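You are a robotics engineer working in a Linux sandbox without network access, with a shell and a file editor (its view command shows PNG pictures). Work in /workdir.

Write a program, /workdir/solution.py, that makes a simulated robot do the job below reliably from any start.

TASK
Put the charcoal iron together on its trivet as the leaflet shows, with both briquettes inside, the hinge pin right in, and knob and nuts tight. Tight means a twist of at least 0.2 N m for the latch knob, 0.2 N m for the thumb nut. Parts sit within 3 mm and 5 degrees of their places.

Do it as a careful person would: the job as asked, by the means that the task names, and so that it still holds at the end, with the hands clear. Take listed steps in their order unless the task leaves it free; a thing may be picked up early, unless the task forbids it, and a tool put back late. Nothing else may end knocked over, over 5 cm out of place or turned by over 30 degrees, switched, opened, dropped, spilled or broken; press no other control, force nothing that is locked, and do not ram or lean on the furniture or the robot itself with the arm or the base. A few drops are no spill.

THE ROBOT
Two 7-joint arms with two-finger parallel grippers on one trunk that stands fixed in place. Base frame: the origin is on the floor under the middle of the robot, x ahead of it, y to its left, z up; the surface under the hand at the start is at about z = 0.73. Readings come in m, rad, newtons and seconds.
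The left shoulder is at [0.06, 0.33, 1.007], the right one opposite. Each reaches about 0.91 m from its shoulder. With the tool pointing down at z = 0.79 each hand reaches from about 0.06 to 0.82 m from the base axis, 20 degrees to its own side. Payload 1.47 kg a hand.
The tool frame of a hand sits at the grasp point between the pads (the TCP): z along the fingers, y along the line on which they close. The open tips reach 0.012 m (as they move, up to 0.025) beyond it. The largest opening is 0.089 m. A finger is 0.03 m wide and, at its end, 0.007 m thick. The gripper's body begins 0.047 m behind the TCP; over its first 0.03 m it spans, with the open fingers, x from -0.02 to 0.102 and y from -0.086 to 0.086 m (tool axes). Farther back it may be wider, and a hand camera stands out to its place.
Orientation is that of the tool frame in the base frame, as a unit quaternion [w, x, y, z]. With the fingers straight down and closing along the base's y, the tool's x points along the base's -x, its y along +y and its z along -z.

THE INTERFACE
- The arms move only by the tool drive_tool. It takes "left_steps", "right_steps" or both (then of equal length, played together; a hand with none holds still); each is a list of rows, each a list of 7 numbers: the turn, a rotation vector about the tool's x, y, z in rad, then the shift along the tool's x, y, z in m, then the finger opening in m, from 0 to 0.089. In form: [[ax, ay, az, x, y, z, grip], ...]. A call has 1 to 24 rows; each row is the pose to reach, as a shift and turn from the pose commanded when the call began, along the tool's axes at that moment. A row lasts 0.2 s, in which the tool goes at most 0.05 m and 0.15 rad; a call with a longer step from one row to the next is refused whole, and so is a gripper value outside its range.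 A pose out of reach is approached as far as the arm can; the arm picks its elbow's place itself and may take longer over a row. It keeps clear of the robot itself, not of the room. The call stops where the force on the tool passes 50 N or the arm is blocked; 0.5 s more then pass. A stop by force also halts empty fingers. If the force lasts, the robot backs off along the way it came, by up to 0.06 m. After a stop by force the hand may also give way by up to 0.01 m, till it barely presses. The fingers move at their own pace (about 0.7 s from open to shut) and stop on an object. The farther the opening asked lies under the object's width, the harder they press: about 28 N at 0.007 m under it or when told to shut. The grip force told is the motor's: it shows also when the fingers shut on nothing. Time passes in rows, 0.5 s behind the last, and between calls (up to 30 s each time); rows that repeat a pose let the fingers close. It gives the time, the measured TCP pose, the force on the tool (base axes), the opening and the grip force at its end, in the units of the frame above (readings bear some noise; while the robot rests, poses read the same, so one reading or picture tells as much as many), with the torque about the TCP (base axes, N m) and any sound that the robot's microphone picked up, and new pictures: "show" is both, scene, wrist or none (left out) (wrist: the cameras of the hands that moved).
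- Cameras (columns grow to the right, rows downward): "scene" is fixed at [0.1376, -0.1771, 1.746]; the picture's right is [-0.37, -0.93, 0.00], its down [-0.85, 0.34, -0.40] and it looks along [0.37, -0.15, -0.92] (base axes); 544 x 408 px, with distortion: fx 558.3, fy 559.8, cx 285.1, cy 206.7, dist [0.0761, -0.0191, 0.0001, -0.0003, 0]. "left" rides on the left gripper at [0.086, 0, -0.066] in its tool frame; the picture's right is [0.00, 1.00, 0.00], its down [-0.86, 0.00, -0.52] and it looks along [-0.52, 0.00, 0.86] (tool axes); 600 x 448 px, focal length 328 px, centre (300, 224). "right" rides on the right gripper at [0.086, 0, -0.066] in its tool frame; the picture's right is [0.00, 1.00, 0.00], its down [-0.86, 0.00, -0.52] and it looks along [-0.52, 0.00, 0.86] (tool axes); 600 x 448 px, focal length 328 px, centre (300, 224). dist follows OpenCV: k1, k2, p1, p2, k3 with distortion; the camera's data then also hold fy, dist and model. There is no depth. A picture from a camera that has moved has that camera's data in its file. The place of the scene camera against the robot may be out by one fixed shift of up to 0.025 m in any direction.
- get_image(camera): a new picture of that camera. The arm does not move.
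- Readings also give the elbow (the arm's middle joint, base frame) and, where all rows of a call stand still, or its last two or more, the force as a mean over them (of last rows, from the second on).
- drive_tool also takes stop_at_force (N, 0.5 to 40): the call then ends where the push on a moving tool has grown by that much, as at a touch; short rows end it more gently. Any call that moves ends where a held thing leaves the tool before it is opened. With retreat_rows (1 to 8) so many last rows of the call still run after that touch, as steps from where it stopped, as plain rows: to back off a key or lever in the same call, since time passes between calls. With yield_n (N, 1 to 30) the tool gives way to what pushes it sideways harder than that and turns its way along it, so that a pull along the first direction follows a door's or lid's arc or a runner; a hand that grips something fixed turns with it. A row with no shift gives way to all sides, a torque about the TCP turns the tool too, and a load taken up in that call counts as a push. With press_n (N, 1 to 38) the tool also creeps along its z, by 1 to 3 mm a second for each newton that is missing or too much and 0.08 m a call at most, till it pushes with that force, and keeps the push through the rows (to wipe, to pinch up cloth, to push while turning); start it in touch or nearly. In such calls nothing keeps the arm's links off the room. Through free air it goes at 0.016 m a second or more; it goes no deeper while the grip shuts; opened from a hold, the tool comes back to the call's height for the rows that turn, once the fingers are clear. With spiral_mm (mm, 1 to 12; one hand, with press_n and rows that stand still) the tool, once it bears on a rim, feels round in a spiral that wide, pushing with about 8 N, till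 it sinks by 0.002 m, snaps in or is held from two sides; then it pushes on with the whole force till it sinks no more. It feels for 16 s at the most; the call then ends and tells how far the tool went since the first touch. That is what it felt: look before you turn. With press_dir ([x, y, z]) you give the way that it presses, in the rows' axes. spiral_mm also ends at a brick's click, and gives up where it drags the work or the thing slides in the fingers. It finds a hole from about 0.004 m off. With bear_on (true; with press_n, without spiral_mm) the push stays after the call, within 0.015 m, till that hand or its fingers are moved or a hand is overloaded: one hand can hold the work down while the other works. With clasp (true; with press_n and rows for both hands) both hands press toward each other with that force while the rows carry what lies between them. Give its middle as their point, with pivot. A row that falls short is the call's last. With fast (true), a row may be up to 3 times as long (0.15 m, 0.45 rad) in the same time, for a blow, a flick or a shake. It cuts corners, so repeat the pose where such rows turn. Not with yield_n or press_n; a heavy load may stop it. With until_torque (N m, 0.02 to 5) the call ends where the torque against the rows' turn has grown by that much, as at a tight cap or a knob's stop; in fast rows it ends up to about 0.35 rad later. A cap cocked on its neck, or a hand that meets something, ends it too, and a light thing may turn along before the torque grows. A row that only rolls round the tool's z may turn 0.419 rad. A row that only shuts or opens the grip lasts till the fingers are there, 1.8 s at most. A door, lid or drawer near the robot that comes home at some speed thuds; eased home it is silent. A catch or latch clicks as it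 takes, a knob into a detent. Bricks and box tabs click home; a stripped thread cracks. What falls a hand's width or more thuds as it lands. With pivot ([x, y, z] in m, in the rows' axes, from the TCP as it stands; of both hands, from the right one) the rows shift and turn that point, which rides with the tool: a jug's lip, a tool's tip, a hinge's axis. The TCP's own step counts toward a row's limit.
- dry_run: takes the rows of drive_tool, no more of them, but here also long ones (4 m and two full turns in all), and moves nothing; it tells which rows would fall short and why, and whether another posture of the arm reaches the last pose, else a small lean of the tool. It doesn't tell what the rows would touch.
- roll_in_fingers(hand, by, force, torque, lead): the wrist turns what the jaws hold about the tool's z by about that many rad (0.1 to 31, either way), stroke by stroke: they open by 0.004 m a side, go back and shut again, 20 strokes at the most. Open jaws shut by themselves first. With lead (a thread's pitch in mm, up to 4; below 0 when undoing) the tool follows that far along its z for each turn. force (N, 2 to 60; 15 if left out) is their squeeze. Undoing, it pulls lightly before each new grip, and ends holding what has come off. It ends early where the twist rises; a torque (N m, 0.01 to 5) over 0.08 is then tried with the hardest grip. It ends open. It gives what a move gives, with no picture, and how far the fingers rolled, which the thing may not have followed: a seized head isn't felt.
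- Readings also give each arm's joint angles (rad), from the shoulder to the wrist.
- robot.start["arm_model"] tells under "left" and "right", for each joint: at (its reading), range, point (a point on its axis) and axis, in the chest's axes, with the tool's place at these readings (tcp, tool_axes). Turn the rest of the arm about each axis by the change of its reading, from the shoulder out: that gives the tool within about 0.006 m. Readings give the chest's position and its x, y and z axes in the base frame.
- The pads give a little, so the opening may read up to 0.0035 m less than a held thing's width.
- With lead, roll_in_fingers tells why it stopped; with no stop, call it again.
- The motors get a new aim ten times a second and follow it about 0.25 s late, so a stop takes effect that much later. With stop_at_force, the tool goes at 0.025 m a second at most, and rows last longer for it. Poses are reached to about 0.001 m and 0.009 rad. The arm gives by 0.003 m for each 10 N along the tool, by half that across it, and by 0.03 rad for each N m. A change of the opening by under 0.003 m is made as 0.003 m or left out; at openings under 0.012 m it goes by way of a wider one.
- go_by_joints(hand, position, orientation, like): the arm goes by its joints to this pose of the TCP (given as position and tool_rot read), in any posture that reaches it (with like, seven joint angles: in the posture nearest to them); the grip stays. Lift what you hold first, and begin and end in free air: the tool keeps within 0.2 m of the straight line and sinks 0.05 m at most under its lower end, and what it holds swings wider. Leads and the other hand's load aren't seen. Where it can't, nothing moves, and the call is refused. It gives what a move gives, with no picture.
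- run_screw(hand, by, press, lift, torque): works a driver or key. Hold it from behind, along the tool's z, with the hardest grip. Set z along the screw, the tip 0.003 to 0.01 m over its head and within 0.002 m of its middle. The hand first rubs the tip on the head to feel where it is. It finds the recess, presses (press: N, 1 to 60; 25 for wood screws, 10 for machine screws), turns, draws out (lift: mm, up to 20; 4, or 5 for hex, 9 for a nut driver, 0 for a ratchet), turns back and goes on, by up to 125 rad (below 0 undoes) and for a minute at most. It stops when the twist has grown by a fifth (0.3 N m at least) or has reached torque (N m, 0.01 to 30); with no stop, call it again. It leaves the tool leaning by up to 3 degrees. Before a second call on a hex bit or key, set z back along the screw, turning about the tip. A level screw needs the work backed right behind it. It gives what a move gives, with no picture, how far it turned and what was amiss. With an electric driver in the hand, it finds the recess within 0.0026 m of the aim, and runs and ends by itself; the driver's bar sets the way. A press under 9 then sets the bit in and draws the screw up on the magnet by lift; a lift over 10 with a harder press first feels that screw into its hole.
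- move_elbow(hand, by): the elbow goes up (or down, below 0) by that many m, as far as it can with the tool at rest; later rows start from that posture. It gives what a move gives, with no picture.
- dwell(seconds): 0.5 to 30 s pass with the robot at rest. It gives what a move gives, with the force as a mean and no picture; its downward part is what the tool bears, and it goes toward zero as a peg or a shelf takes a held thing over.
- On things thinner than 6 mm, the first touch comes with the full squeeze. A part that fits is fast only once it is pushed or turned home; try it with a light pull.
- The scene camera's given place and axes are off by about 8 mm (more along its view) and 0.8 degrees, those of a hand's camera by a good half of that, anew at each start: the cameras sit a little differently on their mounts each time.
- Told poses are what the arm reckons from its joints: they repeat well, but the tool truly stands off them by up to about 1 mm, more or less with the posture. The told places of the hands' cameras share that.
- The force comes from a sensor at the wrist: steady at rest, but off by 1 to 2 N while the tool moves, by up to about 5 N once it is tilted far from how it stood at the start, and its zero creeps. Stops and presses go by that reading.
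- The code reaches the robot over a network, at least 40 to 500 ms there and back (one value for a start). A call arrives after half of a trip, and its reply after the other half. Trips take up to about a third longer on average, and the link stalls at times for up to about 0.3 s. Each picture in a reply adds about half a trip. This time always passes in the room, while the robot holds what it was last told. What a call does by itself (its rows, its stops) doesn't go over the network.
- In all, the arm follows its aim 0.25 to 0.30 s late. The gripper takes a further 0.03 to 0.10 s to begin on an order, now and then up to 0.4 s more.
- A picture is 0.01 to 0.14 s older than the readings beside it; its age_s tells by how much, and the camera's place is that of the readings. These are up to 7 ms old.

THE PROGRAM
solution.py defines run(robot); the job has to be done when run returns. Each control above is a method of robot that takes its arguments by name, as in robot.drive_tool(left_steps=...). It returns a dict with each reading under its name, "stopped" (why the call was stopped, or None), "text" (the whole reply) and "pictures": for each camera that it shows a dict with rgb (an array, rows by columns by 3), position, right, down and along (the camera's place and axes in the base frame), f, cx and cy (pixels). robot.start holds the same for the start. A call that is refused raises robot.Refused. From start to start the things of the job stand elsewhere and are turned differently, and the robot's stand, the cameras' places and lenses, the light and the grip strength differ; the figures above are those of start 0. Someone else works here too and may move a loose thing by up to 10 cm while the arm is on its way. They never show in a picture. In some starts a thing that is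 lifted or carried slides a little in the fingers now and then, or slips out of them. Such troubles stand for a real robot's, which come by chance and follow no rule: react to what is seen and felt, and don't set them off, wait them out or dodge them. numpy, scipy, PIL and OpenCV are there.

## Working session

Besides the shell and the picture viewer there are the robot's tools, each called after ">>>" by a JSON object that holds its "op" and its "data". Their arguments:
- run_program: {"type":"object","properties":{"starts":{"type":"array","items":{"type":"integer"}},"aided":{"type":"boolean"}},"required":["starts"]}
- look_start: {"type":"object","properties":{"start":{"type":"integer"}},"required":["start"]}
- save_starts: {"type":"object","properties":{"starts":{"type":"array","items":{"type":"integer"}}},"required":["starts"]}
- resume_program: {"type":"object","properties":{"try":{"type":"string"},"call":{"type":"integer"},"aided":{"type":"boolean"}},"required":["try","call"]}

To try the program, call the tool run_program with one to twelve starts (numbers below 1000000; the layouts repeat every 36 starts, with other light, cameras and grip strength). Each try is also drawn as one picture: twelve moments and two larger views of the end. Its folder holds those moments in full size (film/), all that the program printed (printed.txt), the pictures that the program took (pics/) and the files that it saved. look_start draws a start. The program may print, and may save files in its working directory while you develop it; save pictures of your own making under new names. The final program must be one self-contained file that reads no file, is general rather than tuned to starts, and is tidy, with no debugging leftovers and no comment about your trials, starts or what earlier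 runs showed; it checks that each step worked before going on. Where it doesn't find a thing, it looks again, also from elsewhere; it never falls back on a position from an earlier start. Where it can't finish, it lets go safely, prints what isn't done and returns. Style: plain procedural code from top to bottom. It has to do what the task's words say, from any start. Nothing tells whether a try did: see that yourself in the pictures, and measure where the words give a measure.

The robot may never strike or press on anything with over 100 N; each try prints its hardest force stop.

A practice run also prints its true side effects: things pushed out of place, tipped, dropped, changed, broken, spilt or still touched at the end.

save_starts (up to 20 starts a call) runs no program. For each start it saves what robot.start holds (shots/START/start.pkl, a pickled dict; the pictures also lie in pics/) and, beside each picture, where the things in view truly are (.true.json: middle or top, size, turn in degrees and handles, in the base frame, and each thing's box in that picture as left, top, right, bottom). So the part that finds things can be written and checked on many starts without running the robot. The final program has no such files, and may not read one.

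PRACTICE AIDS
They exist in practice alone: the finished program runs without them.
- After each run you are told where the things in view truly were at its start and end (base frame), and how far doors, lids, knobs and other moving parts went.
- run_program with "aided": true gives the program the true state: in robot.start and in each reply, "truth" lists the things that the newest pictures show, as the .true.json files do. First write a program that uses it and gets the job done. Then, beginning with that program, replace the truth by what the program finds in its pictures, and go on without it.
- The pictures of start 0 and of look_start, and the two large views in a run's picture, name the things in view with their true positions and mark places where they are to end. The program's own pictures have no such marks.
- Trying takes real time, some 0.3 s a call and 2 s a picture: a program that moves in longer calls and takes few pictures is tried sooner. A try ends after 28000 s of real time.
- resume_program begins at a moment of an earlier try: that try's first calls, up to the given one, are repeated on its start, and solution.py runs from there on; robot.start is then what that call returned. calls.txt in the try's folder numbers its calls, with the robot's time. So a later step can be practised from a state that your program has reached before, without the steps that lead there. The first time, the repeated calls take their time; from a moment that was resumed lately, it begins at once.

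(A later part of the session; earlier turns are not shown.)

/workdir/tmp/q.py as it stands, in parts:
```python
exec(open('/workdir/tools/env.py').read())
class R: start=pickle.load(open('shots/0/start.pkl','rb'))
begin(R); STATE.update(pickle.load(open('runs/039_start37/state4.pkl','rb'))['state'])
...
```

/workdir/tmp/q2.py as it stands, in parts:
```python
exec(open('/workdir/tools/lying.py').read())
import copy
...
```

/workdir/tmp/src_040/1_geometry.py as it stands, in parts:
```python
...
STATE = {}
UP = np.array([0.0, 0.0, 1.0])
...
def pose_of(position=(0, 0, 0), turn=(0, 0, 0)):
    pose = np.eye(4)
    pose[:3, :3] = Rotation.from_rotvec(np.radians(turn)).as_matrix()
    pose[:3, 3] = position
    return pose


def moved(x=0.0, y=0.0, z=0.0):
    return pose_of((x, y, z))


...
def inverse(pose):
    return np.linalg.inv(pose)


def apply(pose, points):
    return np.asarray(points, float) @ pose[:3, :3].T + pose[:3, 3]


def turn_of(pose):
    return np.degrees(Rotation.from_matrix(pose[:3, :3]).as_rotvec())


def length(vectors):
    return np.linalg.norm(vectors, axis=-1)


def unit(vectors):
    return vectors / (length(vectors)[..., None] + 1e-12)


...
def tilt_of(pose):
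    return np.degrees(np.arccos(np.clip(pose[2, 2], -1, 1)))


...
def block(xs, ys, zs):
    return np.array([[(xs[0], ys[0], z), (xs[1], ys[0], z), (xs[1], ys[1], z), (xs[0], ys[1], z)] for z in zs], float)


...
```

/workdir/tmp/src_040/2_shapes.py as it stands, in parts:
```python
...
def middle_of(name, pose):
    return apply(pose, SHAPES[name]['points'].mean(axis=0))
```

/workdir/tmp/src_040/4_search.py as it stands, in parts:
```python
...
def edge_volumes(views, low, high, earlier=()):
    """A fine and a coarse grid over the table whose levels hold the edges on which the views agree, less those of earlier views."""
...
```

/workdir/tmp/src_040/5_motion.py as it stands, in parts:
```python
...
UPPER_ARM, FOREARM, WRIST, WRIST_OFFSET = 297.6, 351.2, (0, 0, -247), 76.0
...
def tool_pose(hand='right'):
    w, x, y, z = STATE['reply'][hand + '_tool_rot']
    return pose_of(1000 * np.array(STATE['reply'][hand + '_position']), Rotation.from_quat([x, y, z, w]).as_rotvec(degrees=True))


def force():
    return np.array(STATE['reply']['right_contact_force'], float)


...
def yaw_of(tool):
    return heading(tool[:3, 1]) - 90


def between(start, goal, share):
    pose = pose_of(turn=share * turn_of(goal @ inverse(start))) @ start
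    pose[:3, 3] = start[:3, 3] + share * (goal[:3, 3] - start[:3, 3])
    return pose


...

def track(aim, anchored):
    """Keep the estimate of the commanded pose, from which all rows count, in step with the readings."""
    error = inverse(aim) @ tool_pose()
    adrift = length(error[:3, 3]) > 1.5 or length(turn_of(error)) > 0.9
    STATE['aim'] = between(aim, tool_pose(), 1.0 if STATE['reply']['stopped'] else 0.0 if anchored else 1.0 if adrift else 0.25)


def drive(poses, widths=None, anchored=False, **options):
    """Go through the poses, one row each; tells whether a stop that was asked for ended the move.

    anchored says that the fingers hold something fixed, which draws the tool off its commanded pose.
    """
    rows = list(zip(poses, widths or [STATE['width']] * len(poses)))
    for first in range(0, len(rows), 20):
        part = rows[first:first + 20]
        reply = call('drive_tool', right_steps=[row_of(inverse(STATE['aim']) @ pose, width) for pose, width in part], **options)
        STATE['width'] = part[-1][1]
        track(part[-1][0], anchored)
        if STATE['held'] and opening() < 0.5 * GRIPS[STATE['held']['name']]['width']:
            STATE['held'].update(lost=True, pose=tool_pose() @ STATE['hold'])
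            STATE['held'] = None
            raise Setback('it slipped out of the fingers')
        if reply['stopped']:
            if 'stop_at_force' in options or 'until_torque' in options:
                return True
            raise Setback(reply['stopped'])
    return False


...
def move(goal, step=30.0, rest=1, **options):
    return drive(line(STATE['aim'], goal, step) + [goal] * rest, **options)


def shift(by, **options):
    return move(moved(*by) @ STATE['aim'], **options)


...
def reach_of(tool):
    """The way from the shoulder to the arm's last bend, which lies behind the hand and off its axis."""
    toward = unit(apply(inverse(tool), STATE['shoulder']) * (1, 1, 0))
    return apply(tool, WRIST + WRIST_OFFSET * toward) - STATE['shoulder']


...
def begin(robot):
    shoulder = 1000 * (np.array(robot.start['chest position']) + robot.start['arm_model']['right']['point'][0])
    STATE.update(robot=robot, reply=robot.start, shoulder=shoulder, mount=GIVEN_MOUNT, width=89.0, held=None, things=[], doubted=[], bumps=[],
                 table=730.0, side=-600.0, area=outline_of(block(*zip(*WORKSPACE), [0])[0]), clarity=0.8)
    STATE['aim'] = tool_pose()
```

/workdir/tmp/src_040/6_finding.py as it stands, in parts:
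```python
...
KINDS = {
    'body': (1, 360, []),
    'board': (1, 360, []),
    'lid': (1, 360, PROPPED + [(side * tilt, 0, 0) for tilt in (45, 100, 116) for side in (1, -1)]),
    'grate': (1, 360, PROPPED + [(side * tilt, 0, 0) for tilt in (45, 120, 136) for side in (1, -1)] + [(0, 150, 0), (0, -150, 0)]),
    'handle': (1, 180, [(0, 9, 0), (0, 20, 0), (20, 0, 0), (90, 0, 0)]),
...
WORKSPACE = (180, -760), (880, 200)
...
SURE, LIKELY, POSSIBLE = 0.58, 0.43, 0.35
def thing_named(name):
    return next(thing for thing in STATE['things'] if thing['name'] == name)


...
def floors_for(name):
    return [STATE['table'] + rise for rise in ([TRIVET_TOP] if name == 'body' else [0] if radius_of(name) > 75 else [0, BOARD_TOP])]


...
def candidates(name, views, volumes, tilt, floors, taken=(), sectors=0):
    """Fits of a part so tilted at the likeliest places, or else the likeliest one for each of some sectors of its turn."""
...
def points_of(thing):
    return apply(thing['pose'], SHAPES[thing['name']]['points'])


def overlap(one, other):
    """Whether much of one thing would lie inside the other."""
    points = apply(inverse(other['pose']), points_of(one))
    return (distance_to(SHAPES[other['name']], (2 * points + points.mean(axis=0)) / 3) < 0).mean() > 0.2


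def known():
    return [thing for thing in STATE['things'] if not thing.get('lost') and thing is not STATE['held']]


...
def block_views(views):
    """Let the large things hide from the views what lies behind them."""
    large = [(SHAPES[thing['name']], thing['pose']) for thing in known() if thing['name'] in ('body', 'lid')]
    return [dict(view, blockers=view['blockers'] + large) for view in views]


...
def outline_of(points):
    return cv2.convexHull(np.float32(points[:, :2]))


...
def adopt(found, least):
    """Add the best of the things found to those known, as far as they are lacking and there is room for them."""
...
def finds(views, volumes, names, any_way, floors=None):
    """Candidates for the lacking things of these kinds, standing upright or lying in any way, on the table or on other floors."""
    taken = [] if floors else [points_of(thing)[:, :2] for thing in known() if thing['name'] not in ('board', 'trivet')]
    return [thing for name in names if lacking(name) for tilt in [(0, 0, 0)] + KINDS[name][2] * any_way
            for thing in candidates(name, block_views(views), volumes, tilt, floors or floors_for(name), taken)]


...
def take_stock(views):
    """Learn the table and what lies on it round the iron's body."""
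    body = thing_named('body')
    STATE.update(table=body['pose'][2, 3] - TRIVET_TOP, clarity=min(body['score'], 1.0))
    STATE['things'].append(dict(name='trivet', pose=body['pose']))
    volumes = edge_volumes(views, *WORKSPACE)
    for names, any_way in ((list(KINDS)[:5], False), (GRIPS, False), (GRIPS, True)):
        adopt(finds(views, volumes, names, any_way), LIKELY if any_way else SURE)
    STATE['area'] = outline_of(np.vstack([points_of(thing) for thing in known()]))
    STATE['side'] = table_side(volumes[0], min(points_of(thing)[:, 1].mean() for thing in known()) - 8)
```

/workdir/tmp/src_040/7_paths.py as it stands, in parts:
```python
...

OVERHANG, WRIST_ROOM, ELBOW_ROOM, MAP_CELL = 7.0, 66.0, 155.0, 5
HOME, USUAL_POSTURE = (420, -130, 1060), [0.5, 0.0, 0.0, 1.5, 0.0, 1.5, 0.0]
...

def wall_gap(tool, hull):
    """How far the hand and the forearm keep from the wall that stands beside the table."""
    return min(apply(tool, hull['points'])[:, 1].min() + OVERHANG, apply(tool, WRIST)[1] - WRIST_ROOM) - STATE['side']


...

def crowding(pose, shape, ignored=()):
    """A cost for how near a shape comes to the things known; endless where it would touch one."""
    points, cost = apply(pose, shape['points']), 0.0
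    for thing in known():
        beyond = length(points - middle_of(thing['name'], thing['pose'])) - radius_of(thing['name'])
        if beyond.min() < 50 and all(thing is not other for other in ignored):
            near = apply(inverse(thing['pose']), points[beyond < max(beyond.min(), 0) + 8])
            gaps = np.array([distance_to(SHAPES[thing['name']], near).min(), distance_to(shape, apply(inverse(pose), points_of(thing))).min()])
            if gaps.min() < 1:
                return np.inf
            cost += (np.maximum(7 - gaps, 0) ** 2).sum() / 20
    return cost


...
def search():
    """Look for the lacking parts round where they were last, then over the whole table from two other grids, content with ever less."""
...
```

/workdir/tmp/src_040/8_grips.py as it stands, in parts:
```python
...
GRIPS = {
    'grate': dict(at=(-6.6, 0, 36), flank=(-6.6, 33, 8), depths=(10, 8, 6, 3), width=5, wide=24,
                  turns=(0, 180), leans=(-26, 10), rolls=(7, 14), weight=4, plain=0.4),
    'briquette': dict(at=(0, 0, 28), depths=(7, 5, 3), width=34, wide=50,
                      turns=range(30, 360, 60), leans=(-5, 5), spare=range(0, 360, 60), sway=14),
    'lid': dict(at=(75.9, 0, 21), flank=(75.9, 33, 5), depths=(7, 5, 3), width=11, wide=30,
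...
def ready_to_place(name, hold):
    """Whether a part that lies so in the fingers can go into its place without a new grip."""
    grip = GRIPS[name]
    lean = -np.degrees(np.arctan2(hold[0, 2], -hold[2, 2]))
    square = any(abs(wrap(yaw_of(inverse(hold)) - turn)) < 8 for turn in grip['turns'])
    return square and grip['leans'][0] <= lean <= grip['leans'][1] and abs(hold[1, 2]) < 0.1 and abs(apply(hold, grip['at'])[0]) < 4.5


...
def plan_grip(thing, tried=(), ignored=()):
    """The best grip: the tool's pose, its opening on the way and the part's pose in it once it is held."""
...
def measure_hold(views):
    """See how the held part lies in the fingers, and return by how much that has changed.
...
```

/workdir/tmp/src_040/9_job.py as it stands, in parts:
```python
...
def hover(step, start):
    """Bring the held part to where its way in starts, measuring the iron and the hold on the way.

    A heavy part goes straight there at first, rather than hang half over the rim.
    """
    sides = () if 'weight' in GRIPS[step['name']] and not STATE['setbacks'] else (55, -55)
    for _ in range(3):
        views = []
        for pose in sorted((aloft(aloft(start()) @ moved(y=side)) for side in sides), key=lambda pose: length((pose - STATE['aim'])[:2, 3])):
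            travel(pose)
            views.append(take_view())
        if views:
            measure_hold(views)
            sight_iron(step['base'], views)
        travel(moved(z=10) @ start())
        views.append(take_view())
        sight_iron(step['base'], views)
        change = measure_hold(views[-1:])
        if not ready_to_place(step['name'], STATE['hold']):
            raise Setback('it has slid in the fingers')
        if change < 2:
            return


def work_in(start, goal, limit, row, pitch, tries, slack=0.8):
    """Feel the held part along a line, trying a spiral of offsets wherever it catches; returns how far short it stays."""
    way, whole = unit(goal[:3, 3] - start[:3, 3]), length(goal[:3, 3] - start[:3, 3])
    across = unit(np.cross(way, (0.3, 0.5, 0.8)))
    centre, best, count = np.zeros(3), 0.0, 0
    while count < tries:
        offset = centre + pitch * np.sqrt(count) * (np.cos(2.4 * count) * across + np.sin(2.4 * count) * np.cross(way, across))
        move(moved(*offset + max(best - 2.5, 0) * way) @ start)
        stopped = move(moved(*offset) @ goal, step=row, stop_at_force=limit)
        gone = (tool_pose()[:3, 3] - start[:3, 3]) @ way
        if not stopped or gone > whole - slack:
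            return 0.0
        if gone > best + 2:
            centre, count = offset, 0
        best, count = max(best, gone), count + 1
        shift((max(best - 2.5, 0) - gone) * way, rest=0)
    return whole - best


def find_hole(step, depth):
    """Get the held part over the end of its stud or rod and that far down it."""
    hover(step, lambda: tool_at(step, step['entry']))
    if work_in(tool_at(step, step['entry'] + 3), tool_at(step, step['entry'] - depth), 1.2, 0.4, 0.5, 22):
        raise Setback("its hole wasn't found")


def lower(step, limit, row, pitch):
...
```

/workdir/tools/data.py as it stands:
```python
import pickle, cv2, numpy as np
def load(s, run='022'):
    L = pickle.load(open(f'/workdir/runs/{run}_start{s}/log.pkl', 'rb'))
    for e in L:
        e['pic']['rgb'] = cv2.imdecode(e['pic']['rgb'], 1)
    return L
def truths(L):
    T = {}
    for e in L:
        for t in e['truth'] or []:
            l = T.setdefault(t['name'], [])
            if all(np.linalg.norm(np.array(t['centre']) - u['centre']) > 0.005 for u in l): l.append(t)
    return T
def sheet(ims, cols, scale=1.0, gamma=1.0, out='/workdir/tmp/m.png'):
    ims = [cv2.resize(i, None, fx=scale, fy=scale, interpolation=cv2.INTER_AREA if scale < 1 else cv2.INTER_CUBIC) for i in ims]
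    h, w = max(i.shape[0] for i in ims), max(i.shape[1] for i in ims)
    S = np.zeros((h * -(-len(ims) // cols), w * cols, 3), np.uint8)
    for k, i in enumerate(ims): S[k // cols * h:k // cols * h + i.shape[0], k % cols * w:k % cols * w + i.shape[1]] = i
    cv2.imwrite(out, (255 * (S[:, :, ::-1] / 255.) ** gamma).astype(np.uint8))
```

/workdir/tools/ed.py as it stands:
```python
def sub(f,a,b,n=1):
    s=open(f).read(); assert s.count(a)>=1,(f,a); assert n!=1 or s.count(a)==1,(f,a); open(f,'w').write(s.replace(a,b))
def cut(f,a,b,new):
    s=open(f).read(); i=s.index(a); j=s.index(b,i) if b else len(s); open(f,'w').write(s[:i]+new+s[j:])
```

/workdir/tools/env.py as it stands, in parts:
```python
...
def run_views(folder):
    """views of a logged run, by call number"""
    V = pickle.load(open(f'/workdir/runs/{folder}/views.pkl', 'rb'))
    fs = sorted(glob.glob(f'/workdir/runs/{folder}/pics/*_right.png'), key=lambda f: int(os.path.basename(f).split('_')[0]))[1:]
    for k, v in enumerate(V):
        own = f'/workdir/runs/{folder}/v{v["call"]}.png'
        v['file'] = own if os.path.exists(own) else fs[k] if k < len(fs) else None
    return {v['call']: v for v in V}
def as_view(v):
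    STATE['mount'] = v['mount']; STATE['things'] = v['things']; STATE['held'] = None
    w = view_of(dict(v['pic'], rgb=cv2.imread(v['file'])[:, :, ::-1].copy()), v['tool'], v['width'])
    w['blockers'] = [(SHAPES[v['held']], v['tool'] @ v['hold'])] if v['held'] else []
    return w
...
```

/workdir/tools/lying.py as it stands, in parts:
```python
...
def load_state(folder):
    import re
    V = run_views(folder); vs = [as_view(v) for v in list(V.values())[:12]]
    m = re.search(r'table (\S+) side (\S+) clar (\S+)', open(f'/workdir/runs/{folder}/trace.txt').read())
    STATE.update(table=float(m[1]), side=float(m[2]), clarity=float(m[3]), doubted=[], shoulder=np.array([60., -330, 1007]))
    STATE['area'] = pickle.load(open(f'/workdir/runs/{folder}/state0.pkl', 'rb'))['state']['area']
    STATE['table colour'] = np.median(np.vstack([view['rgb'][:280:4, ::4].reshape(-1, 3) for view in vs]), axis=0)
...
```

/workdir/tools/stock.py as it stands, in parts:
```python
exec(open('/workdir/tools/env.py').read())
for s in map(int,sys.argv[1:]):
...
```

```bash
cd /workdir && sed -n 389,396p runs/040_start14/moves.txt | cut -c1-420; echo; n=$(grep -m1 ASTRAY runs/040_start17/trace.txt | awk '{print $1}'); sed -n "$((n-3)),$((n+3))p" runs/040_start17/moves.txt | cut -c1-330; echo;  sed -n 722,728p runs/039_start37/moves.txt | cut -c1-330; grep -h ASTRAY runs/03[2-9]*/trace.txt | wc -l; grep -c LEANT runs/03[2-9]*/trace.txt | grep -v ':0'
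```

```text
389 755.3 fetch/approach/move 2 [ 544.6 -604.1  791.7] y171.1 t24.0 F [-0.3 -1.   1.3] T [0.21, -0.03, 0.02] w36.0 0.1 el105/165 j-59,36,42,110,-63,55,28 
390 758.5 fetch/approach/feel/move 12 [ 541.9 -616.7  763.3] y171.1 t24.0 F [-0.2 -0.9  1.5] T [0.21, -0.03, 0.01] w36.0 0.0 el111/152 j-59,40,40,109,-67,53,30 
391 760.2 fetch/pick_up/feel/move 6 [ 542.3 -616.9  761.9] y171.1 t24.0 F [-0.2 -0.7  1.6] T [0.18, -0.05, 0.03] w36.0 0.0 el111/152 j-59,40,40,109,-67,53,30 stopped in row 5 (right hand): the force on the tool changed by as much as was asked; the commanded pose now lies on the row's line, as far along as the tool got
392 761.6 fetch/pick_up/feel/move 4 [ 542.4 -617.1  761.9] y171.1 t24.0 F [-0.4 -0.8  1.5] T [0.19, -0.06, 0.03] w36.0 0.1 el111/152 j-59,41,40,109,-67,53,30 stopped in row 3 (right hand): the force on the tool changed by as much as was asked; the commanded pose now lies on the row's line, as far along as the tool got
393 763.4 fetch/pick_up/set_grip 3 [ 544.8 -615.1  767.5] y171.1 t23.9 F [-1.   1.7  9.9] T [0.32, -0.04, 0.04] w30.0 27.7 el111/153 j-59,40,41,109,-66,53,30 
394 764.6 fetch/pick_up/feel/move 6 [ 543.8 -616.2  768.1] y171.1 t24.0 F [-1.8 -0.4  5.4] T [0.23, 0.16, 0.02] w27.9 28.0 el110/153 j-59,40,40,109,-66,53,30 stopped in row 2 (right hand): the force on the tool changed by as much as was asked; the commanded pose now lies on the row's line, as far along as the tool got
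395 766.3 fetch/pick_up/feel/move 5 [ 543.7 -616.   786.7] y171.2 t24.0 F [-0.3 -0.8  0.6] T [0.2, -0.05, 0.03] w27.9 27.6 el107/159 j-60,37,41,109,-63,54,28 
396 767.3 fetch/take_view 1 [ 543.7 -615.9  786.5] y171.2 t24.0 F [-0.3 -1.   0.6] T [0.23, -0.04, 0.02] w27.9 27.9 el106/160 j-60,37,41,109,-63,54,28 

510 861.0 slip_on/find_hole/work_in/move 2 [ 559.8 -179.   950.6] y89.6 t0.3 F [ 0.  -0.3 -0.9] T [0.05, -0.01, 0.0] w28.1 28.7 el12/242 j3,11,15,107,-3,63,109 
511 865.3 slip_on/find_hole/work_in/move 18 [ 559.7 -179.3  944.2] y89.5 t0.4 F [-0.1 -0.2 -0.7] T [0.04, -0.03, 0.0] w28.1 27.8 el13/242 j3,12,15,107,-3,62,110 
512 866.4 slip_on/lower/work_in/move 2 [ 559.6 -179.3  944. ] y89.5 t0.4 F [-0.2 -0.2 -0.7] T [0.04, -0.04, 0.0] w28.1 28.0 el13/242 j3,12,15,107,-3,62,110 
513 870.5 slip_on/lower/work_in/move 17 [ 560.4 -178.9  909.9] y89.7 t0.3 F [-1.5 -0.6  5.8] T [0.1, -0.01, 0.05] w28.1 27.5 el15/243 j3,14,14,110,-4,57,110 
514 871.8 slip_on/lower/feel/move 7 [ 560.5 -178.9  909.9] y89.7 t0.3 F [-0.3 -0.1  0.1] T [0.04, -0.07, 0.0] w28.1 28.8 el14/243 j3,14,14,110,-4,57,110 stopped in row 3 (right hand): the force on the tool changed by as much as was asked; the commanded pose now lies on the row's line, as far along as the tool got
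515 873.2 slip_on/lower/feel/move 7 [ 559.7 -179.3  909.7] y89.2 t0.3 F [ 0.  -0.3  0.2] T [0.05, -0.05, -0.01] w28.1 27.4 el14/243 j3,13,14,110,-4,57,110 stopped in row 4 (right hand): the force on the tool changed by as much as was asked; the commanded pose now lies on the row's line, as far along as the tool got
516 874.8 slip_on/let_go/set_grip 3 [ 559.7 -179.2  909.7] y89.2 t0.3 F [-0.1 -0.1  0. ] T [0.03, -0.02, 0.0] w40.0 0.1 el14/243 j3,13,14,110,-4,57,110 

722 1492.7 fetch/approach/move 2 [ 541.  -554.9  792.8] y177.4 t29.0 F [0.  0.2 0.1] T [-0.01, 0.01, 0.01] w35.6 0.1 el-4/242 j-8,25,-10,120,-43,37,21 
723 1495.7 fetch/approach/feel/move 12 [ 539.6 -570.6  764.4] y177.4 t29.1 F [ 0.1 -0.2  0.6] T [-0.03, 0.01, 0.0] w35.6 1.1 el-2/231 j-10,29,-10,118,-46,33,23 
724 1497.9 fetch/pick_up/pick_up/feel/move 7 [ 540.  -572.1  762.6] y177.4 t29.0 F [-0.2  0.1  0.9] T [0.0, 0.02, 0.01] w35.2 0.2 el-2/230 j-11,29,-10,118,-46,33,23 stopped in row 7 (right hand): the force on the tool changed by as much as was asked; the commanded pose now lies on the row's line, as far along as the tool got
725 1498.9 fetch/pick_up/pick_up/feel/move 2 [ 540.  -572.1  762.6] y177.4 t29.0 F [-0.2 -0.3  1. ] T [0.02, 0.0, 0.01] w35.2 0.1 el-2/230 j-11,29,-10,118,-46,33,23 
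726 1500.4 fetch/pick_up/pick_up/set_grip 3 [ 541.6 -570.9  766.7] y177.3 t29.0 F [-1.4  1.8  9.5] T [0.08, 0.03, 0.03] w32.0 27.6 el-2/231 j-11,29,-10,118,-46,33,23 
727 1502.2 fetch/pick_up/pick_up/feel/move 6 [ 539.2 -572.3  781.4] y177.4 t29.0 F [ 0.   0.  -0.9] T [0.0, 0.02, 0.01] w29.1 27.7 el-2/232 j-11,27,-9,119,-45,35,21 
728 1503.7 fetch/pick_up/pick_up/let_go/set_grip 3 [ 539.2 -572.3  781.4] y177.4 t29.0 F [ 0.1  0.  -0.1] T [0.01, 0.02, 0.01] w36.0 0.0 el-2/232 j-11,27,-9,119,-45,35,21 
29
runs/038_start46/trace.txt:3
runs/039_start43/trace.txt:4
```

```bash
cd /workdir && cat runs/04*/moves.txt runs/039*/moves.txt | grep -o "j[-0-9,]* [a-z].*" | sed 's/^j[-0-9,]* //; s/[0-9.]\+/N/g' | sort | uniq -c | sort -rn | head -20 | cut -c1-260
```

```text
    434 stopped in row N (right hand): the force on the tool changed by as much as was asked; the commanded pose now lies on the row's line, as far along as the tool got
     41 stopped in row N (right hand): the torque grew by the amount asked; the commanded pose is now the measured one
      4 the right forearm leant on something, up to N N
      4 heard: thud
      3 stopped in row N (right hand): the held thing left the tool; the commanded pose is now the measured one
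      1 the right forearm leant on something, up to N N|stopped in row N (right hand): the force on the tool changed by as much as was asked; the commanded pose now lies on the row's line, as far along as the
      1 the right forearm leant on something, up to N N|stopped in row N (right hand): the force on the tool changed by as much as was asked; the commanded pose now lies on the row's line, as far along as th
      1 heard: thud|stopped in row N (right hand): the held thing left the tool; the commanded pose is now the measured one
```

```bash
cd /workdir && cat > tmp/fk.py <<'E'
exec(open('/workdir/tools/env.py').read())
import re
S=pickle.load(open('shots/0/start.pkl','rb')); M=S['arm_model']['right']; C=1000*np.array(S['chest position'])
print({k:np.array(v) for k,v in M.items()})
def fk(q):
    T=np.eye(4); P=[];A=[]
    for p,a,at,x in zip(M['point'],M['axis'],M['at'],np.radians(q)):
        p=1000*np.array(p)+C; a=np.array(a); P.append(apply(T,p)); A.append(T[:3,:3]@a)
        T=T@moved(*p)@pose_of(turn=np.degrees(x-at)*a)@moved(*-p)
    return np.array(P),np.array(A),apply(T,1000*np.array(M['tcp'])+C)
rows=[]
for f in sorted(glob.glob('runs/0[34]*_start*/moves.txt')):
    m=re.search(r'side (-\d+)',open(f.replace('moves','trace')).read())
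    if not m: continue
    side=float(m[1])
    for l in open(f):
        m=re.search(r'\[\s*(\S+)\s+(\S+)\s+(\S+)\s*\] y(\S+) t(\S+) F.* j([-\d,]+) ',l)
        if not m or float(m[2])>side+170: continue
        q=np.array(m[6].split(','),float); P,A,t=fk(q)
        rows.append((f[5:-10],int(l.split()[0]),side,P,A,t-np.array([m[1],m[2],m[3]],float),'leant' in l,q,np.array([m[1],m[2],m[3],m[4],m[5]],float)))
pickle.dump(rows,open('tmp/fk.pkl','wb'))
print(len(rows),np.abs([r[5] for r in rows]).mean(0))
for r in rows:
    if r[6]: print(r[0],r[1],r[8],'P6',r[3][5]-(0,r[2],0),'A6',r[4][5],'P5',r[3][4]-(0,r[2],0),'A5',r[4][4])
for L in (-60,-30,0,30,60):
    g=sorted((round((r[3][5]+L*r[4][5])[1]-r[2]),r[0],r[1],r[6]) for r in rows)
    print(L,[x for x in g[:8]], [x[0] for x in g if x[3]])
E
timeout 500 python3 tmp/fk.py
```

```text
{'at': array([-0.91, -0.92,  0.35,  2.58,  0.27,  1.45,  2.42]), 'range': array([[-3.05,  3.05],
       [-2.02,  2.06],
       [-3.05,  3.05],
       [-0.05,  3.16],
       [-3.05,  3.05],
       [-1.66,  3.11],
       [-3.05,  3.05]]), 'point': array([[ 0.06, -0.33,  0.  ],
       [ 0.06, -0.33,  0.  ],
       [-0.08, -0.15,  0.18],
       [-0.05, -0.16,  0.22],
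       [ 0.22, -0.38,  0.25],
       [ 0.22, -0.38,  0.25],
       [ 0.28, -0.43,  0.15]]), 'axis': array([[ 0.  ,  0.  ,  1.  ],
       [ 0.79,  0.62,  0.  ],
       [-0.49,  0.62,  0.61],
       [ 0.61,  0.74, -0.27],
       [ 0.74, -0.66, -0.12],
       [ 0.66,  0.75, -0.  ],
       [-0.  , -0.  , -1.  ]]), 'slides': array([False, False, False, False, False, False, False]), 'tcp': array([ 0.28, -0.43,  0.  ]), 'tool_axes': array([[-1., -0.,  0.],
       [-0.,  1., -0.],
       [-0., -0., -1.]])}
2339 [2.07 2.83 2.53]
040_start17 228 [ 400.5 -519.6  758.7  269.3    7.8] P6 [322.06  70.79 999.65] A6 [ 0.1   0.99 -0.13] P5 [322.06  70.79 999.65] A5 [ 0.35 -0.16 -0.92]
040_start17 229 [ 400.3 -519.9  778.9  269.3    7.8] P6 [ 327.01   80.06 1020.46] A6 [ 0.16  0.98 -0.13] P5 [ 327.01   80.06 1020.46] A5 [ 0.4  -0.19 -0.9 ]
-60 [(12, '040_start17', 228, True), (16, '040_start17', 227, False), (21, '040_start17', 229, True), (21, '040_start17', 230, False), (25, '035_start4', 382, False), (25, '035_start4', 383, False), (26, '035_start42', 237, False), (26, '035_start42', 238, False)] [12, 21]
-30 [(41, '040_start17', 228, True), (46, '040_start17', 227, False), (48, '035_start4', 382, False), (48, '035_start4', 383, False), (51, '040_start17', 229, True), (51, '040_start17', 230, False), (55, '035_start42', 237, False), (55, '035_start42', 238, False)] [41, 51]
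0 [(71, '040_start17', 228, True), (72, '035_start4', 382, False), (72, '035_start4', 383, False), (75, '040_start17', 227, False), (78, '038_start43', 622, False), (79, '035_start4', 381, False), (80, '040_start17', 229, True), (80, '040_start17', 230, False)] [71, 80]
30 [(91, '038_start43', 622, False), (95, '035_start4', 382, False), (95, '035_start4', 383, False), (100, '040_start17', 228, True), (103, '035_start4', 381, False), (105, '040_start17', 227, False), (109, '035_start4', 384, False), (109, '040_start17', 229, True)] [100, 109]
60 [(105, '038_start43', 622, False), (118, '035_start4', 382, False), (118, '035_start4', 383, False), (127, '035_start4', 381, False), (130, '040_start17', 228, True), (132, '038_start43', 624, False), (133, '035_start4', 384, False), (135, '040_start17', 227, False)] [130, 139]
```

```bash
cd /workdir && cat > tmp/fk2.py <<'E'
exec(open('/workdir/tools/env.py').read())
rows=pickle.load(open('tmp/fk.pkl','rb')); STATE['shoulder']=np.array([60.,-330,1007])
def housing(tool, share):
    reach=reach_of(tool); wrist=apply(tool,WRIST)
    along=np.clip((UPPER_ARM**2-FOREARM**2+reach@reach)/(2*length(reach)),-UPPER_ARM,UPPER_ARM)
    up=unit(share*UP-(1-share)*tool[:3,2])
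    lift=-np.cross(unit(reach),np.cross(unit(reach),up))
    elbow=STATE['shoulder']+along*unit(reach)+np.sqrt(UPPER_ARM**2-along**2)*unit(lift)
    fore=elbow-(STATE['shoulder']+reach)
    fore=fore-0.22*length(fore)*unit(np.cross(np.cross(reach,lift),fore))*SIGN
    ax=unit(np.cross(tool[:3,2],fore)); off=np.cross(ax,tool[:3,2])
    return wrist+76*off+60*ax*np.sign(-ax[1])
out=[]
for SIGN in (0,1,-1):
  for share in (0,0.5,1):
    E=[]
    for r in rows:
        z=r[4][6]; t=r[8][:3]+r[5]; x=unit(np.cross(z,(0,1,0))); tool=np.eye(4); tool[:3,:3]=np.c_[x,np.cross(z,x),z]; tool[:3,3]=t
        real=(r[3][5]-60*r[4][5])[1]-r[2]
        if real<70 and abs(r[7][4])<100: E.append((real,housing(tool,share)[1]-r[2],apply(tool,WRIST)[1]-r[2],r[6],r[0],r[1],r[7][4],r[7][5],r[8][4]))
    d=np.array([e[1]-e[0] for e in E]); print(SIGN,share,len(E),np.percentile(d,[0,5,50,95,100]),[round(e[1]) for e in E if e[3]])
    if SIGN==0 and share==1:
        for e in sorted(E)[:30]: print('   ',[round(x) if isinstance(x,float) else x for x in e])
E
timeout 500 python3 tmp/fk2.py
```

```text
0 0 376 [-26.26  -3.3   10.87  46.03 100.68] [41, 45]
0 0.5 376 [-38.06  -4.25   6.3   36.54 114.9 ] [32, 37]
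0 1 376 [-39.44  -5.91   3.93  28.9  127.83] [24, 30]
    [12, 24, 63, True, '040_start17', 228, -26, 21, 8]
    [16, 29, 71, False, '040_start17', 227, -28, 21, 8]
    [21, 30, 68, False, '040_start17', 230, -21, 25, 8]
    [21, 30, 68, True, '040_start17', 229, -21, 25, 8]
    [25, 23, 115, False, '035_start4', 382, -52, -24, 33]
    [25, 23, 115, False, '035_start4', 383, -52, -24, 33]
    [26, 39, 65, False, '035_start42', 237, -22, 74, 25]
    [26, 39, 65, False, '035_start42', 238, -22, 74, 25]
    [27, 36, 65, False, '040_start13', 233, -21, 23, 8]
    [28, 72, 82, False, '038_start42', 296, -39, 39, 0]
    [28, 71, 83, False, '038_start42', 297, -39, 39, 0]
    [28, 41, 68, False, '035_start42', 239, -22, 73, 25]
    [29, 41, 67, False, '035_start42', 243, -21, 74, 25]
    [29, 35, 74, False, '040_start17', 226, -19, 26, 8]
    [30, 44, 80, False, '040_start17', 180, -13, 36, 0]
    [30, 44, 80, False, '040_start17', 181, -13, 36, 0]
    [30, 34, 72, False, '040_start17', 224, -17, 27, 8]
    [30, 34, 73, False, '040_start17', 225, -17, 27, 8]
    [32, 41, 73, False, '040_start13', 234, -22, 23, 8]
    [32, 43, 69, False, '035_start42', 234, -20, 82, 25]
    [32, 43, 69, False, '035_start42', 235, -20, 82, 25]
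    [32, 43, 69, False, '035_start42', 236, -20, 82, 25]
    [32, 29, 122, False, '035_start4', 381, -54, -21, 33]
    [33, 40, 69, False, '040_start13', 235, -19, 26, 8]
    [33, 40, 69, False, '040_start13', 236, -19, 26, 8]
    [33, 46, 75, False, '035_start42', 240, -23, 68, 25]
    [33, 46, 75, False, '035_start42', 241, -23, 68, 25]
    [33, 46, 75, False, '035_start42', 242, -23, 68, 25]
    [34, 44, 69, False, '035_start42', 244, -16, 78, 23]
    [34, 34, 64, False, '039_start40', 326, -10, 39, 9]
1 0 376 [-27.07  -5.33  10.05  38.98 100.68] [41, 45]
1 0.5 376 [-31.71  -6.72   4.29  29.05 134.64] [26, 32]
1 1 376 [-33.08 -16.04   0.97  29.22 157.07] [12, 20]
-1 0 376 [ -9.11  -2.3   11.3   47.1  100.68] [41, 45]
-1 0.5 376 [ -6.8   -2.37   7.8   41.12 108.57] [36, 40]
-1 1 376 [ -6.08  -3.48   5.78  39.51 116.14] [30, 35]
```

```bash
cd /workdir && python3 - <<'E'
exec(open('tools/ed.py').read())
f='src/7_paths.py'
sub(f,"OVERHANG, WRIST_ROOM, ELBOW_ROOM, MAP_CELL = 7.0, 66.0, 155.0, 5","OVERHANG, WRIST_ROOM, HOUSING_ROOM, ELBOW_ROOM, MAP_CELL = 7.0, 66.0, 38.0, 155.0, 5")
cut(f,"def wall_gap(","def crowding(",'''def elbow_of(tool, up):
    """Where the elbow stands if it is lifted toward this direction, and the way in which it then stands out."""
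    reach = reach_of(tool)
    along = np.clip((UPPER_ARM ** 2 - FOREARM ** 2 + reach @ reach) / (2 * length(reach)), -UPPER_ARM, UPPER_ARM)
    lift = up - up @ unit(reach) * unit(reach)
    return STATE['shoulder'] + along * unit(reach) + np.sqrt(UPPER_ARM ** 2 - along ** 2) * unit(lift), lift


def wall_gap(tool, hull):
    """How far the hand, the wrist and the motor housing beside it keep from the wall that stands next to the table."""
    wrist, along = apply(tool, WRIST), tool[:3, 2]
    bend = unit(np.cross(along, elbow_of(tool, UP)[0] - STATE['shoulder'] - reach_of(tool)))
    housing = wrist[1] + WRIST_OFFSET * np.cross(bend, along)[1] - 60 * abs(bend[1])
    return min(apply(tool, hull['points'])[:, 1].min() + OVERHANG, wrist[1] - WRIST_ROOM, housing - HOUSING_ROOM) - STATE['side']


def elbow_gap(tool):
    """How far the elbow keeps from the wall when it stands in the plane of the shoulder and the tool's axis."""
    elbow, lift = elbow_of(tool, -tool[:3, 2])
    return elbow[1] - ELBOW_ROOM - STATE['side'] if lift[2] > 0.25 else -np.inf


''')
f='src/5_motion.py'
sub(f,'''        STATE['width'] = part[-1][1]
        track(part[-1][0], anchored)
''','''        STATE['width'] = part[-1][1]
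        track(part[-1][0], anchored)
''')
cut(f,"def track(","def drive(",'''def track(aim, anchored):
    """Keep the estimate of the commanded pose, from which all rows count, in step with the readings."""
    error, way = inverse(aim) @ tool_pose(), (aim - STATE['aim'])[:3, 3]
    adrift = length(error[:3, 3]) > 1.5 or length(turn_of(error)) > 0.9
    if "on the row's line" in STATE['reply']['text']:
        STATE['aim'] = between(STATE['aim'], aim, np.clip((tool_pose() - STATE['aim'])[:3, 3] @ way / (way @ way + 1e-6), 0, 1))
    else:
        STATE['aim'] = between(aim, tool_pose(), 1.0 if STATE['reply']['stopped'] else 0.0 if anchored else 1.0 if adrift else 0.25)


''')
E
cat > tmp/q.py <<'E'
exec(open('/workdir/tools/env.py').read())
class R: start=pickle.load(open('shots/0/start.pkl','rb'))
new=wall_gap
def old(tool,hull): return min(apply(tool, hull['points'])[:, 1].min() + OVERHANG, apply(tool, WRIST)[1] - WRIST_ROOM) - STATE['side']
for f in sorted(glob.glob('runs/040_*/state0.pkl'))+sorted(glob.glob('tmp/stock*.pkl')):
    begin(R); d=pickle.load(open(f,'rb')); STATE.update(d.get('state',d))
    for t in known():
        if t['name'] in GRIPS and t['pose'][1,3]<STATE['side']+130:
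            o=[]
            for wall_gap in (old,new):
                p=plan_grip(t); o.append('NONE' if not p else 'y%.0f t%.0f r%d'%(yaw_of(p['tool'])%360,180-tilt_of(p['tool']),ready_to_place(t['name'],p['hold'])))
            if o[0]!=o[1] or o[0]=='NONE': print(f,t['name'],t['pose'][:2,3]-(0,STATE['side']),o,flush=True)
E
timeout 550 python3 tmp/q.py
```

```text
runs/040_start17/state0.pkl knob [399.95  30.56] ['y270 t8 r0', 'y240 t16 r0']
```

```bash
cd /workdir && python3 - <<'E'
exec(open('tools/ed.py').read())
f='src/9_job.py'
cut(f,"def work_in(","def find_hole(",'''def work_in(start, goal, limit, row, pitch, tries, slack=0.8):
    """Feel the held part along a line; returns how far short it stays.

    Wherever it catches, a spiral of offsets is tried round a middle that gives way to what pushes from the side.
    """
    way, whole = unit(goal[:3, 3] - start[:3, 3]), length(goal[:3, 3] - start[:3, 3])
    across = unit(np.cross(way, (0.3, 0.5, 0.8)))
    centre, best, count = np.zeros(3), 0.0, 0
    while count < tries:
        offset = centre + pitch * np.sqrt(count) * (np.cos(2.4 * count) * across + np.sin(2.4 * count) * np.cross(way, across))
        move(moved(*offset + max(best - 2.5, 0) * way) @ start, anchored=count > 0)
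        stopped = move(moved(*offset) @ goal, step=row, anchored=True, stop_at_force=limit)
        gone = (tool_pose()[:3, 3] - start[:3, 3]) @ way
        if not stopped or gone > whole - slack:
            return 0.0
        if gone > best + 2:
            centre, count = offset, 0
        best, count = max(best, gone), count + 1
        shift((max(best - 2.5, 0) - gone) * way, rest=0, anchored=True)
        push = np.cross(way, np.cross(force() - STATE['free force'], way))
        if length(push) > 1:
            centre = centre + min(0.3 * length(push), 0.8) * unit(push)
    return whole - best


''')
sub(f,'''        change = measure_hold(views[-1:])
''','''        change, STATE['free force'] = measure_hold(views[-1:]), force()
''')
f='src/6_finding.py'
cut(f,"    for names, any_way in ((list(KINDS)[:5]","    STATE['side'] =",'''    for names, least in ((list(KINDS)[:5], SURE), (['lid'], LIKELY), (GRIPS, SURE)):
        adopt(finds(views, volumes, names, False), least)
    STATE['area'] = outline_of(np.vstack([points_of(thing) for thing in known()]))
    adopt(finds(views, volumes, GRIPS, True), SURE)
''')
E
cat > tmp/gh.py <<'E'
exec(open('/workdir/tools/lying.py').read())
for folder in sys.argv[1:]:
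    V=run_views(folder); load_state(folder); st=pickle.load(open(f'runs/{folder}/state0.pkl','rb'))['state']
    W=[as_view(v) for v in list(V.values())[:12]]; STATE.update(st); B=thing_named('body')['pose']
    STATE['area']=outline_of(block(*zip(*WORKSPACE), [0])[0])
    true=list(STATE['things']); vol=edge_volumes(W,*WORKSPACE); out=[]
    for name in GRIPS:
        if name in('lid','grate'): continue
        STATE['things']=true
        taken=[points_of(t)[:,:2] for t in true if t['name'] not in('board','trivet')]
        for tilts in ([(0,0,0)],KINDS[name][2]):
            f=[t for tilt in tilts for t in candidates(name,block_views(W),vol,tilt,floors_for(name),taken) if not any(overlap(t,o) for o in true)]
            if f:
                b=max(f,key=lambda t:t['score'])
                if b['score']/STATE['clarity']>0.4: out.append('%s %.2f %s t%.0f'%(name,b['score']/STATE['clarity'],(middle_of(name,b['pose'])-B[:3,3]).round()[:2],tilt_of(b['pose'])))
    print(folder,'; '.join(out),flush=True)
E
export OMP_NUM_THREADS=1 OPENBLAS_NUM_THREADS=1; (timeout 560 python3 tmp/gh.py 040_start12 040_start13 040_start14 039_start37 039_start40 > tmp/o1 2>&1 & timeout 560 python3 tmp/gh.py 040_start15 040_start16 040_start17 039_start42 039_start43 > tmp/o2 2>&1; wait); cat tmp/o1 tmp/o2
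```

```text
040_start12 knob 0.45 [ 55. 400.] t15; knob 0.43 [ 54. 400.] t16; nut 0.45 [-26. 300.] t0; nut 0.56 [-26. 300.] t176
040_start13 
040_start14 knob 0.44 [ 56. 401.] t27; nut 0.44 [-26. 302.] t172
039_start37 nut 0.40 [-25. 302.] t179
039_start40 handle 0.44 [246. -53.] t77
040_start15 knob 0.49 [ 55. 341.] t21; pillar 0.45 [ -44. -409.] t56; handle 0.41 [ 287. -144.] t0; handle 0.51 [ 285. -144.] t32; nut 0.46 [-27. 302.] t175
040_start16 knob 0.42 [ 55. 341.] t0; knob 0.51 [ -47. -411.] t25; nut 0.51 [126. 408.] t46
040_start17 
039_start42 pin 0.54 [  26. -360.] t10; knob 0.44 [ 55. 341.] t13; knob 0.45 [ 55. 340.] t13; handle 0.49 [ 269. -191.] t78; nut 0.52 [ 58. 399.] t15; nut 0.63 [-25. 386.] t172
039_start43 knob 0.42 [ 55. 401.] t14; knob 0.41 [ 55. 401.] t15; nut 0.40 [124. 355.] t0; nut 0.56 [-25. 300.] t176
```

```bash
cd /workdir && sed -i "s/(\['lid'\], LIKELY)/(['lid', 'pin'], LIKELY)/" src/6_finding.py && (timeout 560 sh tools/st.sh 2>&1 | cut -c1-200)
```

```text
0 14 tab 729.0 side -360 24s bod 0.94 gra 0.89 han 0.73 pin 0.53 lid 0.51 nut 0.98 nut 0.95 pil 0.84 bri 0.80 bri 0.79 pil 0.78 kno 0.74
1 14 tab 729.4 side -360 24s bod 1.01 gra 0.98 han 0.87 pin 0.70 lid 0.56 nut 0.95 nut 0.95 pil 0.95 kno 0.90 pil 0.88 bri 0.85 bri 0.77
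2 14 tab 728.6 side -360 26s bod 1.00 gra 0.96 han 0.89 pin 0.71 lid 0.57 pil 1.01 nut 0.92 nut 0.92 pil 0.89 bri 0.88 bri 0.81 kno 0.78
3 14 tab 728.5 side -361 25s bod 1.17 gra 1.15 han 0.89 lid 0.65 pin 0.70 nut 1.09 pil 1.05 nut 1.02 pil 1.02 bri 0.95 bri 0.94 kno 0.93
4 14 tab 728.7 side -361 24s bod 1.07 gra 1.10 han 0.97 lid 0.66 pin 0.76 nut 1.10 pil 1.07 pil 1.03 nut 1.03 bri 0.98 bri 0.96 kno 0.68/t8(9)
5 14 tab 729.1 side -361 22s bod 1.10 han 0.98 gra 0.98 lid 0.62 pin 0.92 pil 1.18 pil 1.12 nut 1.06 nut 1.04 bri 0.92 bri 0.92 kno 0.91
6 14 tab 729.0 side -360 29s bod 1.12 gra 1.06 han 0.93 lid 0.70 pin 0.69 pil 1.08 pil 1.04 nut 0.89 bri 0.88 bri 0.87 kno 0.85 nut 0.95/t53(49)
7 14 tab 729.6 side -360 23s bod 1.05 gra 1.07 han 0.89 lid 0.65 pin 0.80 pil 1.05 pil 1.02 bri 0.97 bri 0.90 kno 0.88 nut 0.78 nut 0.76
8 14 tab 728.5 side -360 25s bod 1.05 gra 0.99 han 0.90 pin 0.67 lid 0.56 nut 1.16/t15(14) nut 1.13 pil 1.05 pil 0.97 bri 0.86 bri 0.84 kno 0.83
9 14 tab 728.5 side -362 26s bod 0.89 gra 0.98 han 0.84 pin 0.61 lid 0.49 nut 0.93 nut 0.90 pil 0.86 bri 0.82 bri 0.81 pil 0.79 kno 0.60
10 14 tab 728.5 side -362 24s bod 0.94 gra 1.00 han 0.82 lid 0.58 pin 0.71 nut 1.43 bri 0.91 pil 0.87 bri 0.87 pil 0.80 nut 0.79 kno 0.65
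11 14 tab 728.9 side -361 24s bod 0.70 gra 0.73 han 0.54 pin 0.55 lid 0.39 pil 0.90 pil 0.78 nut 0.78/t11(0) nut 0.73 bri 0.71 kno 0.68 bri 0.64
```

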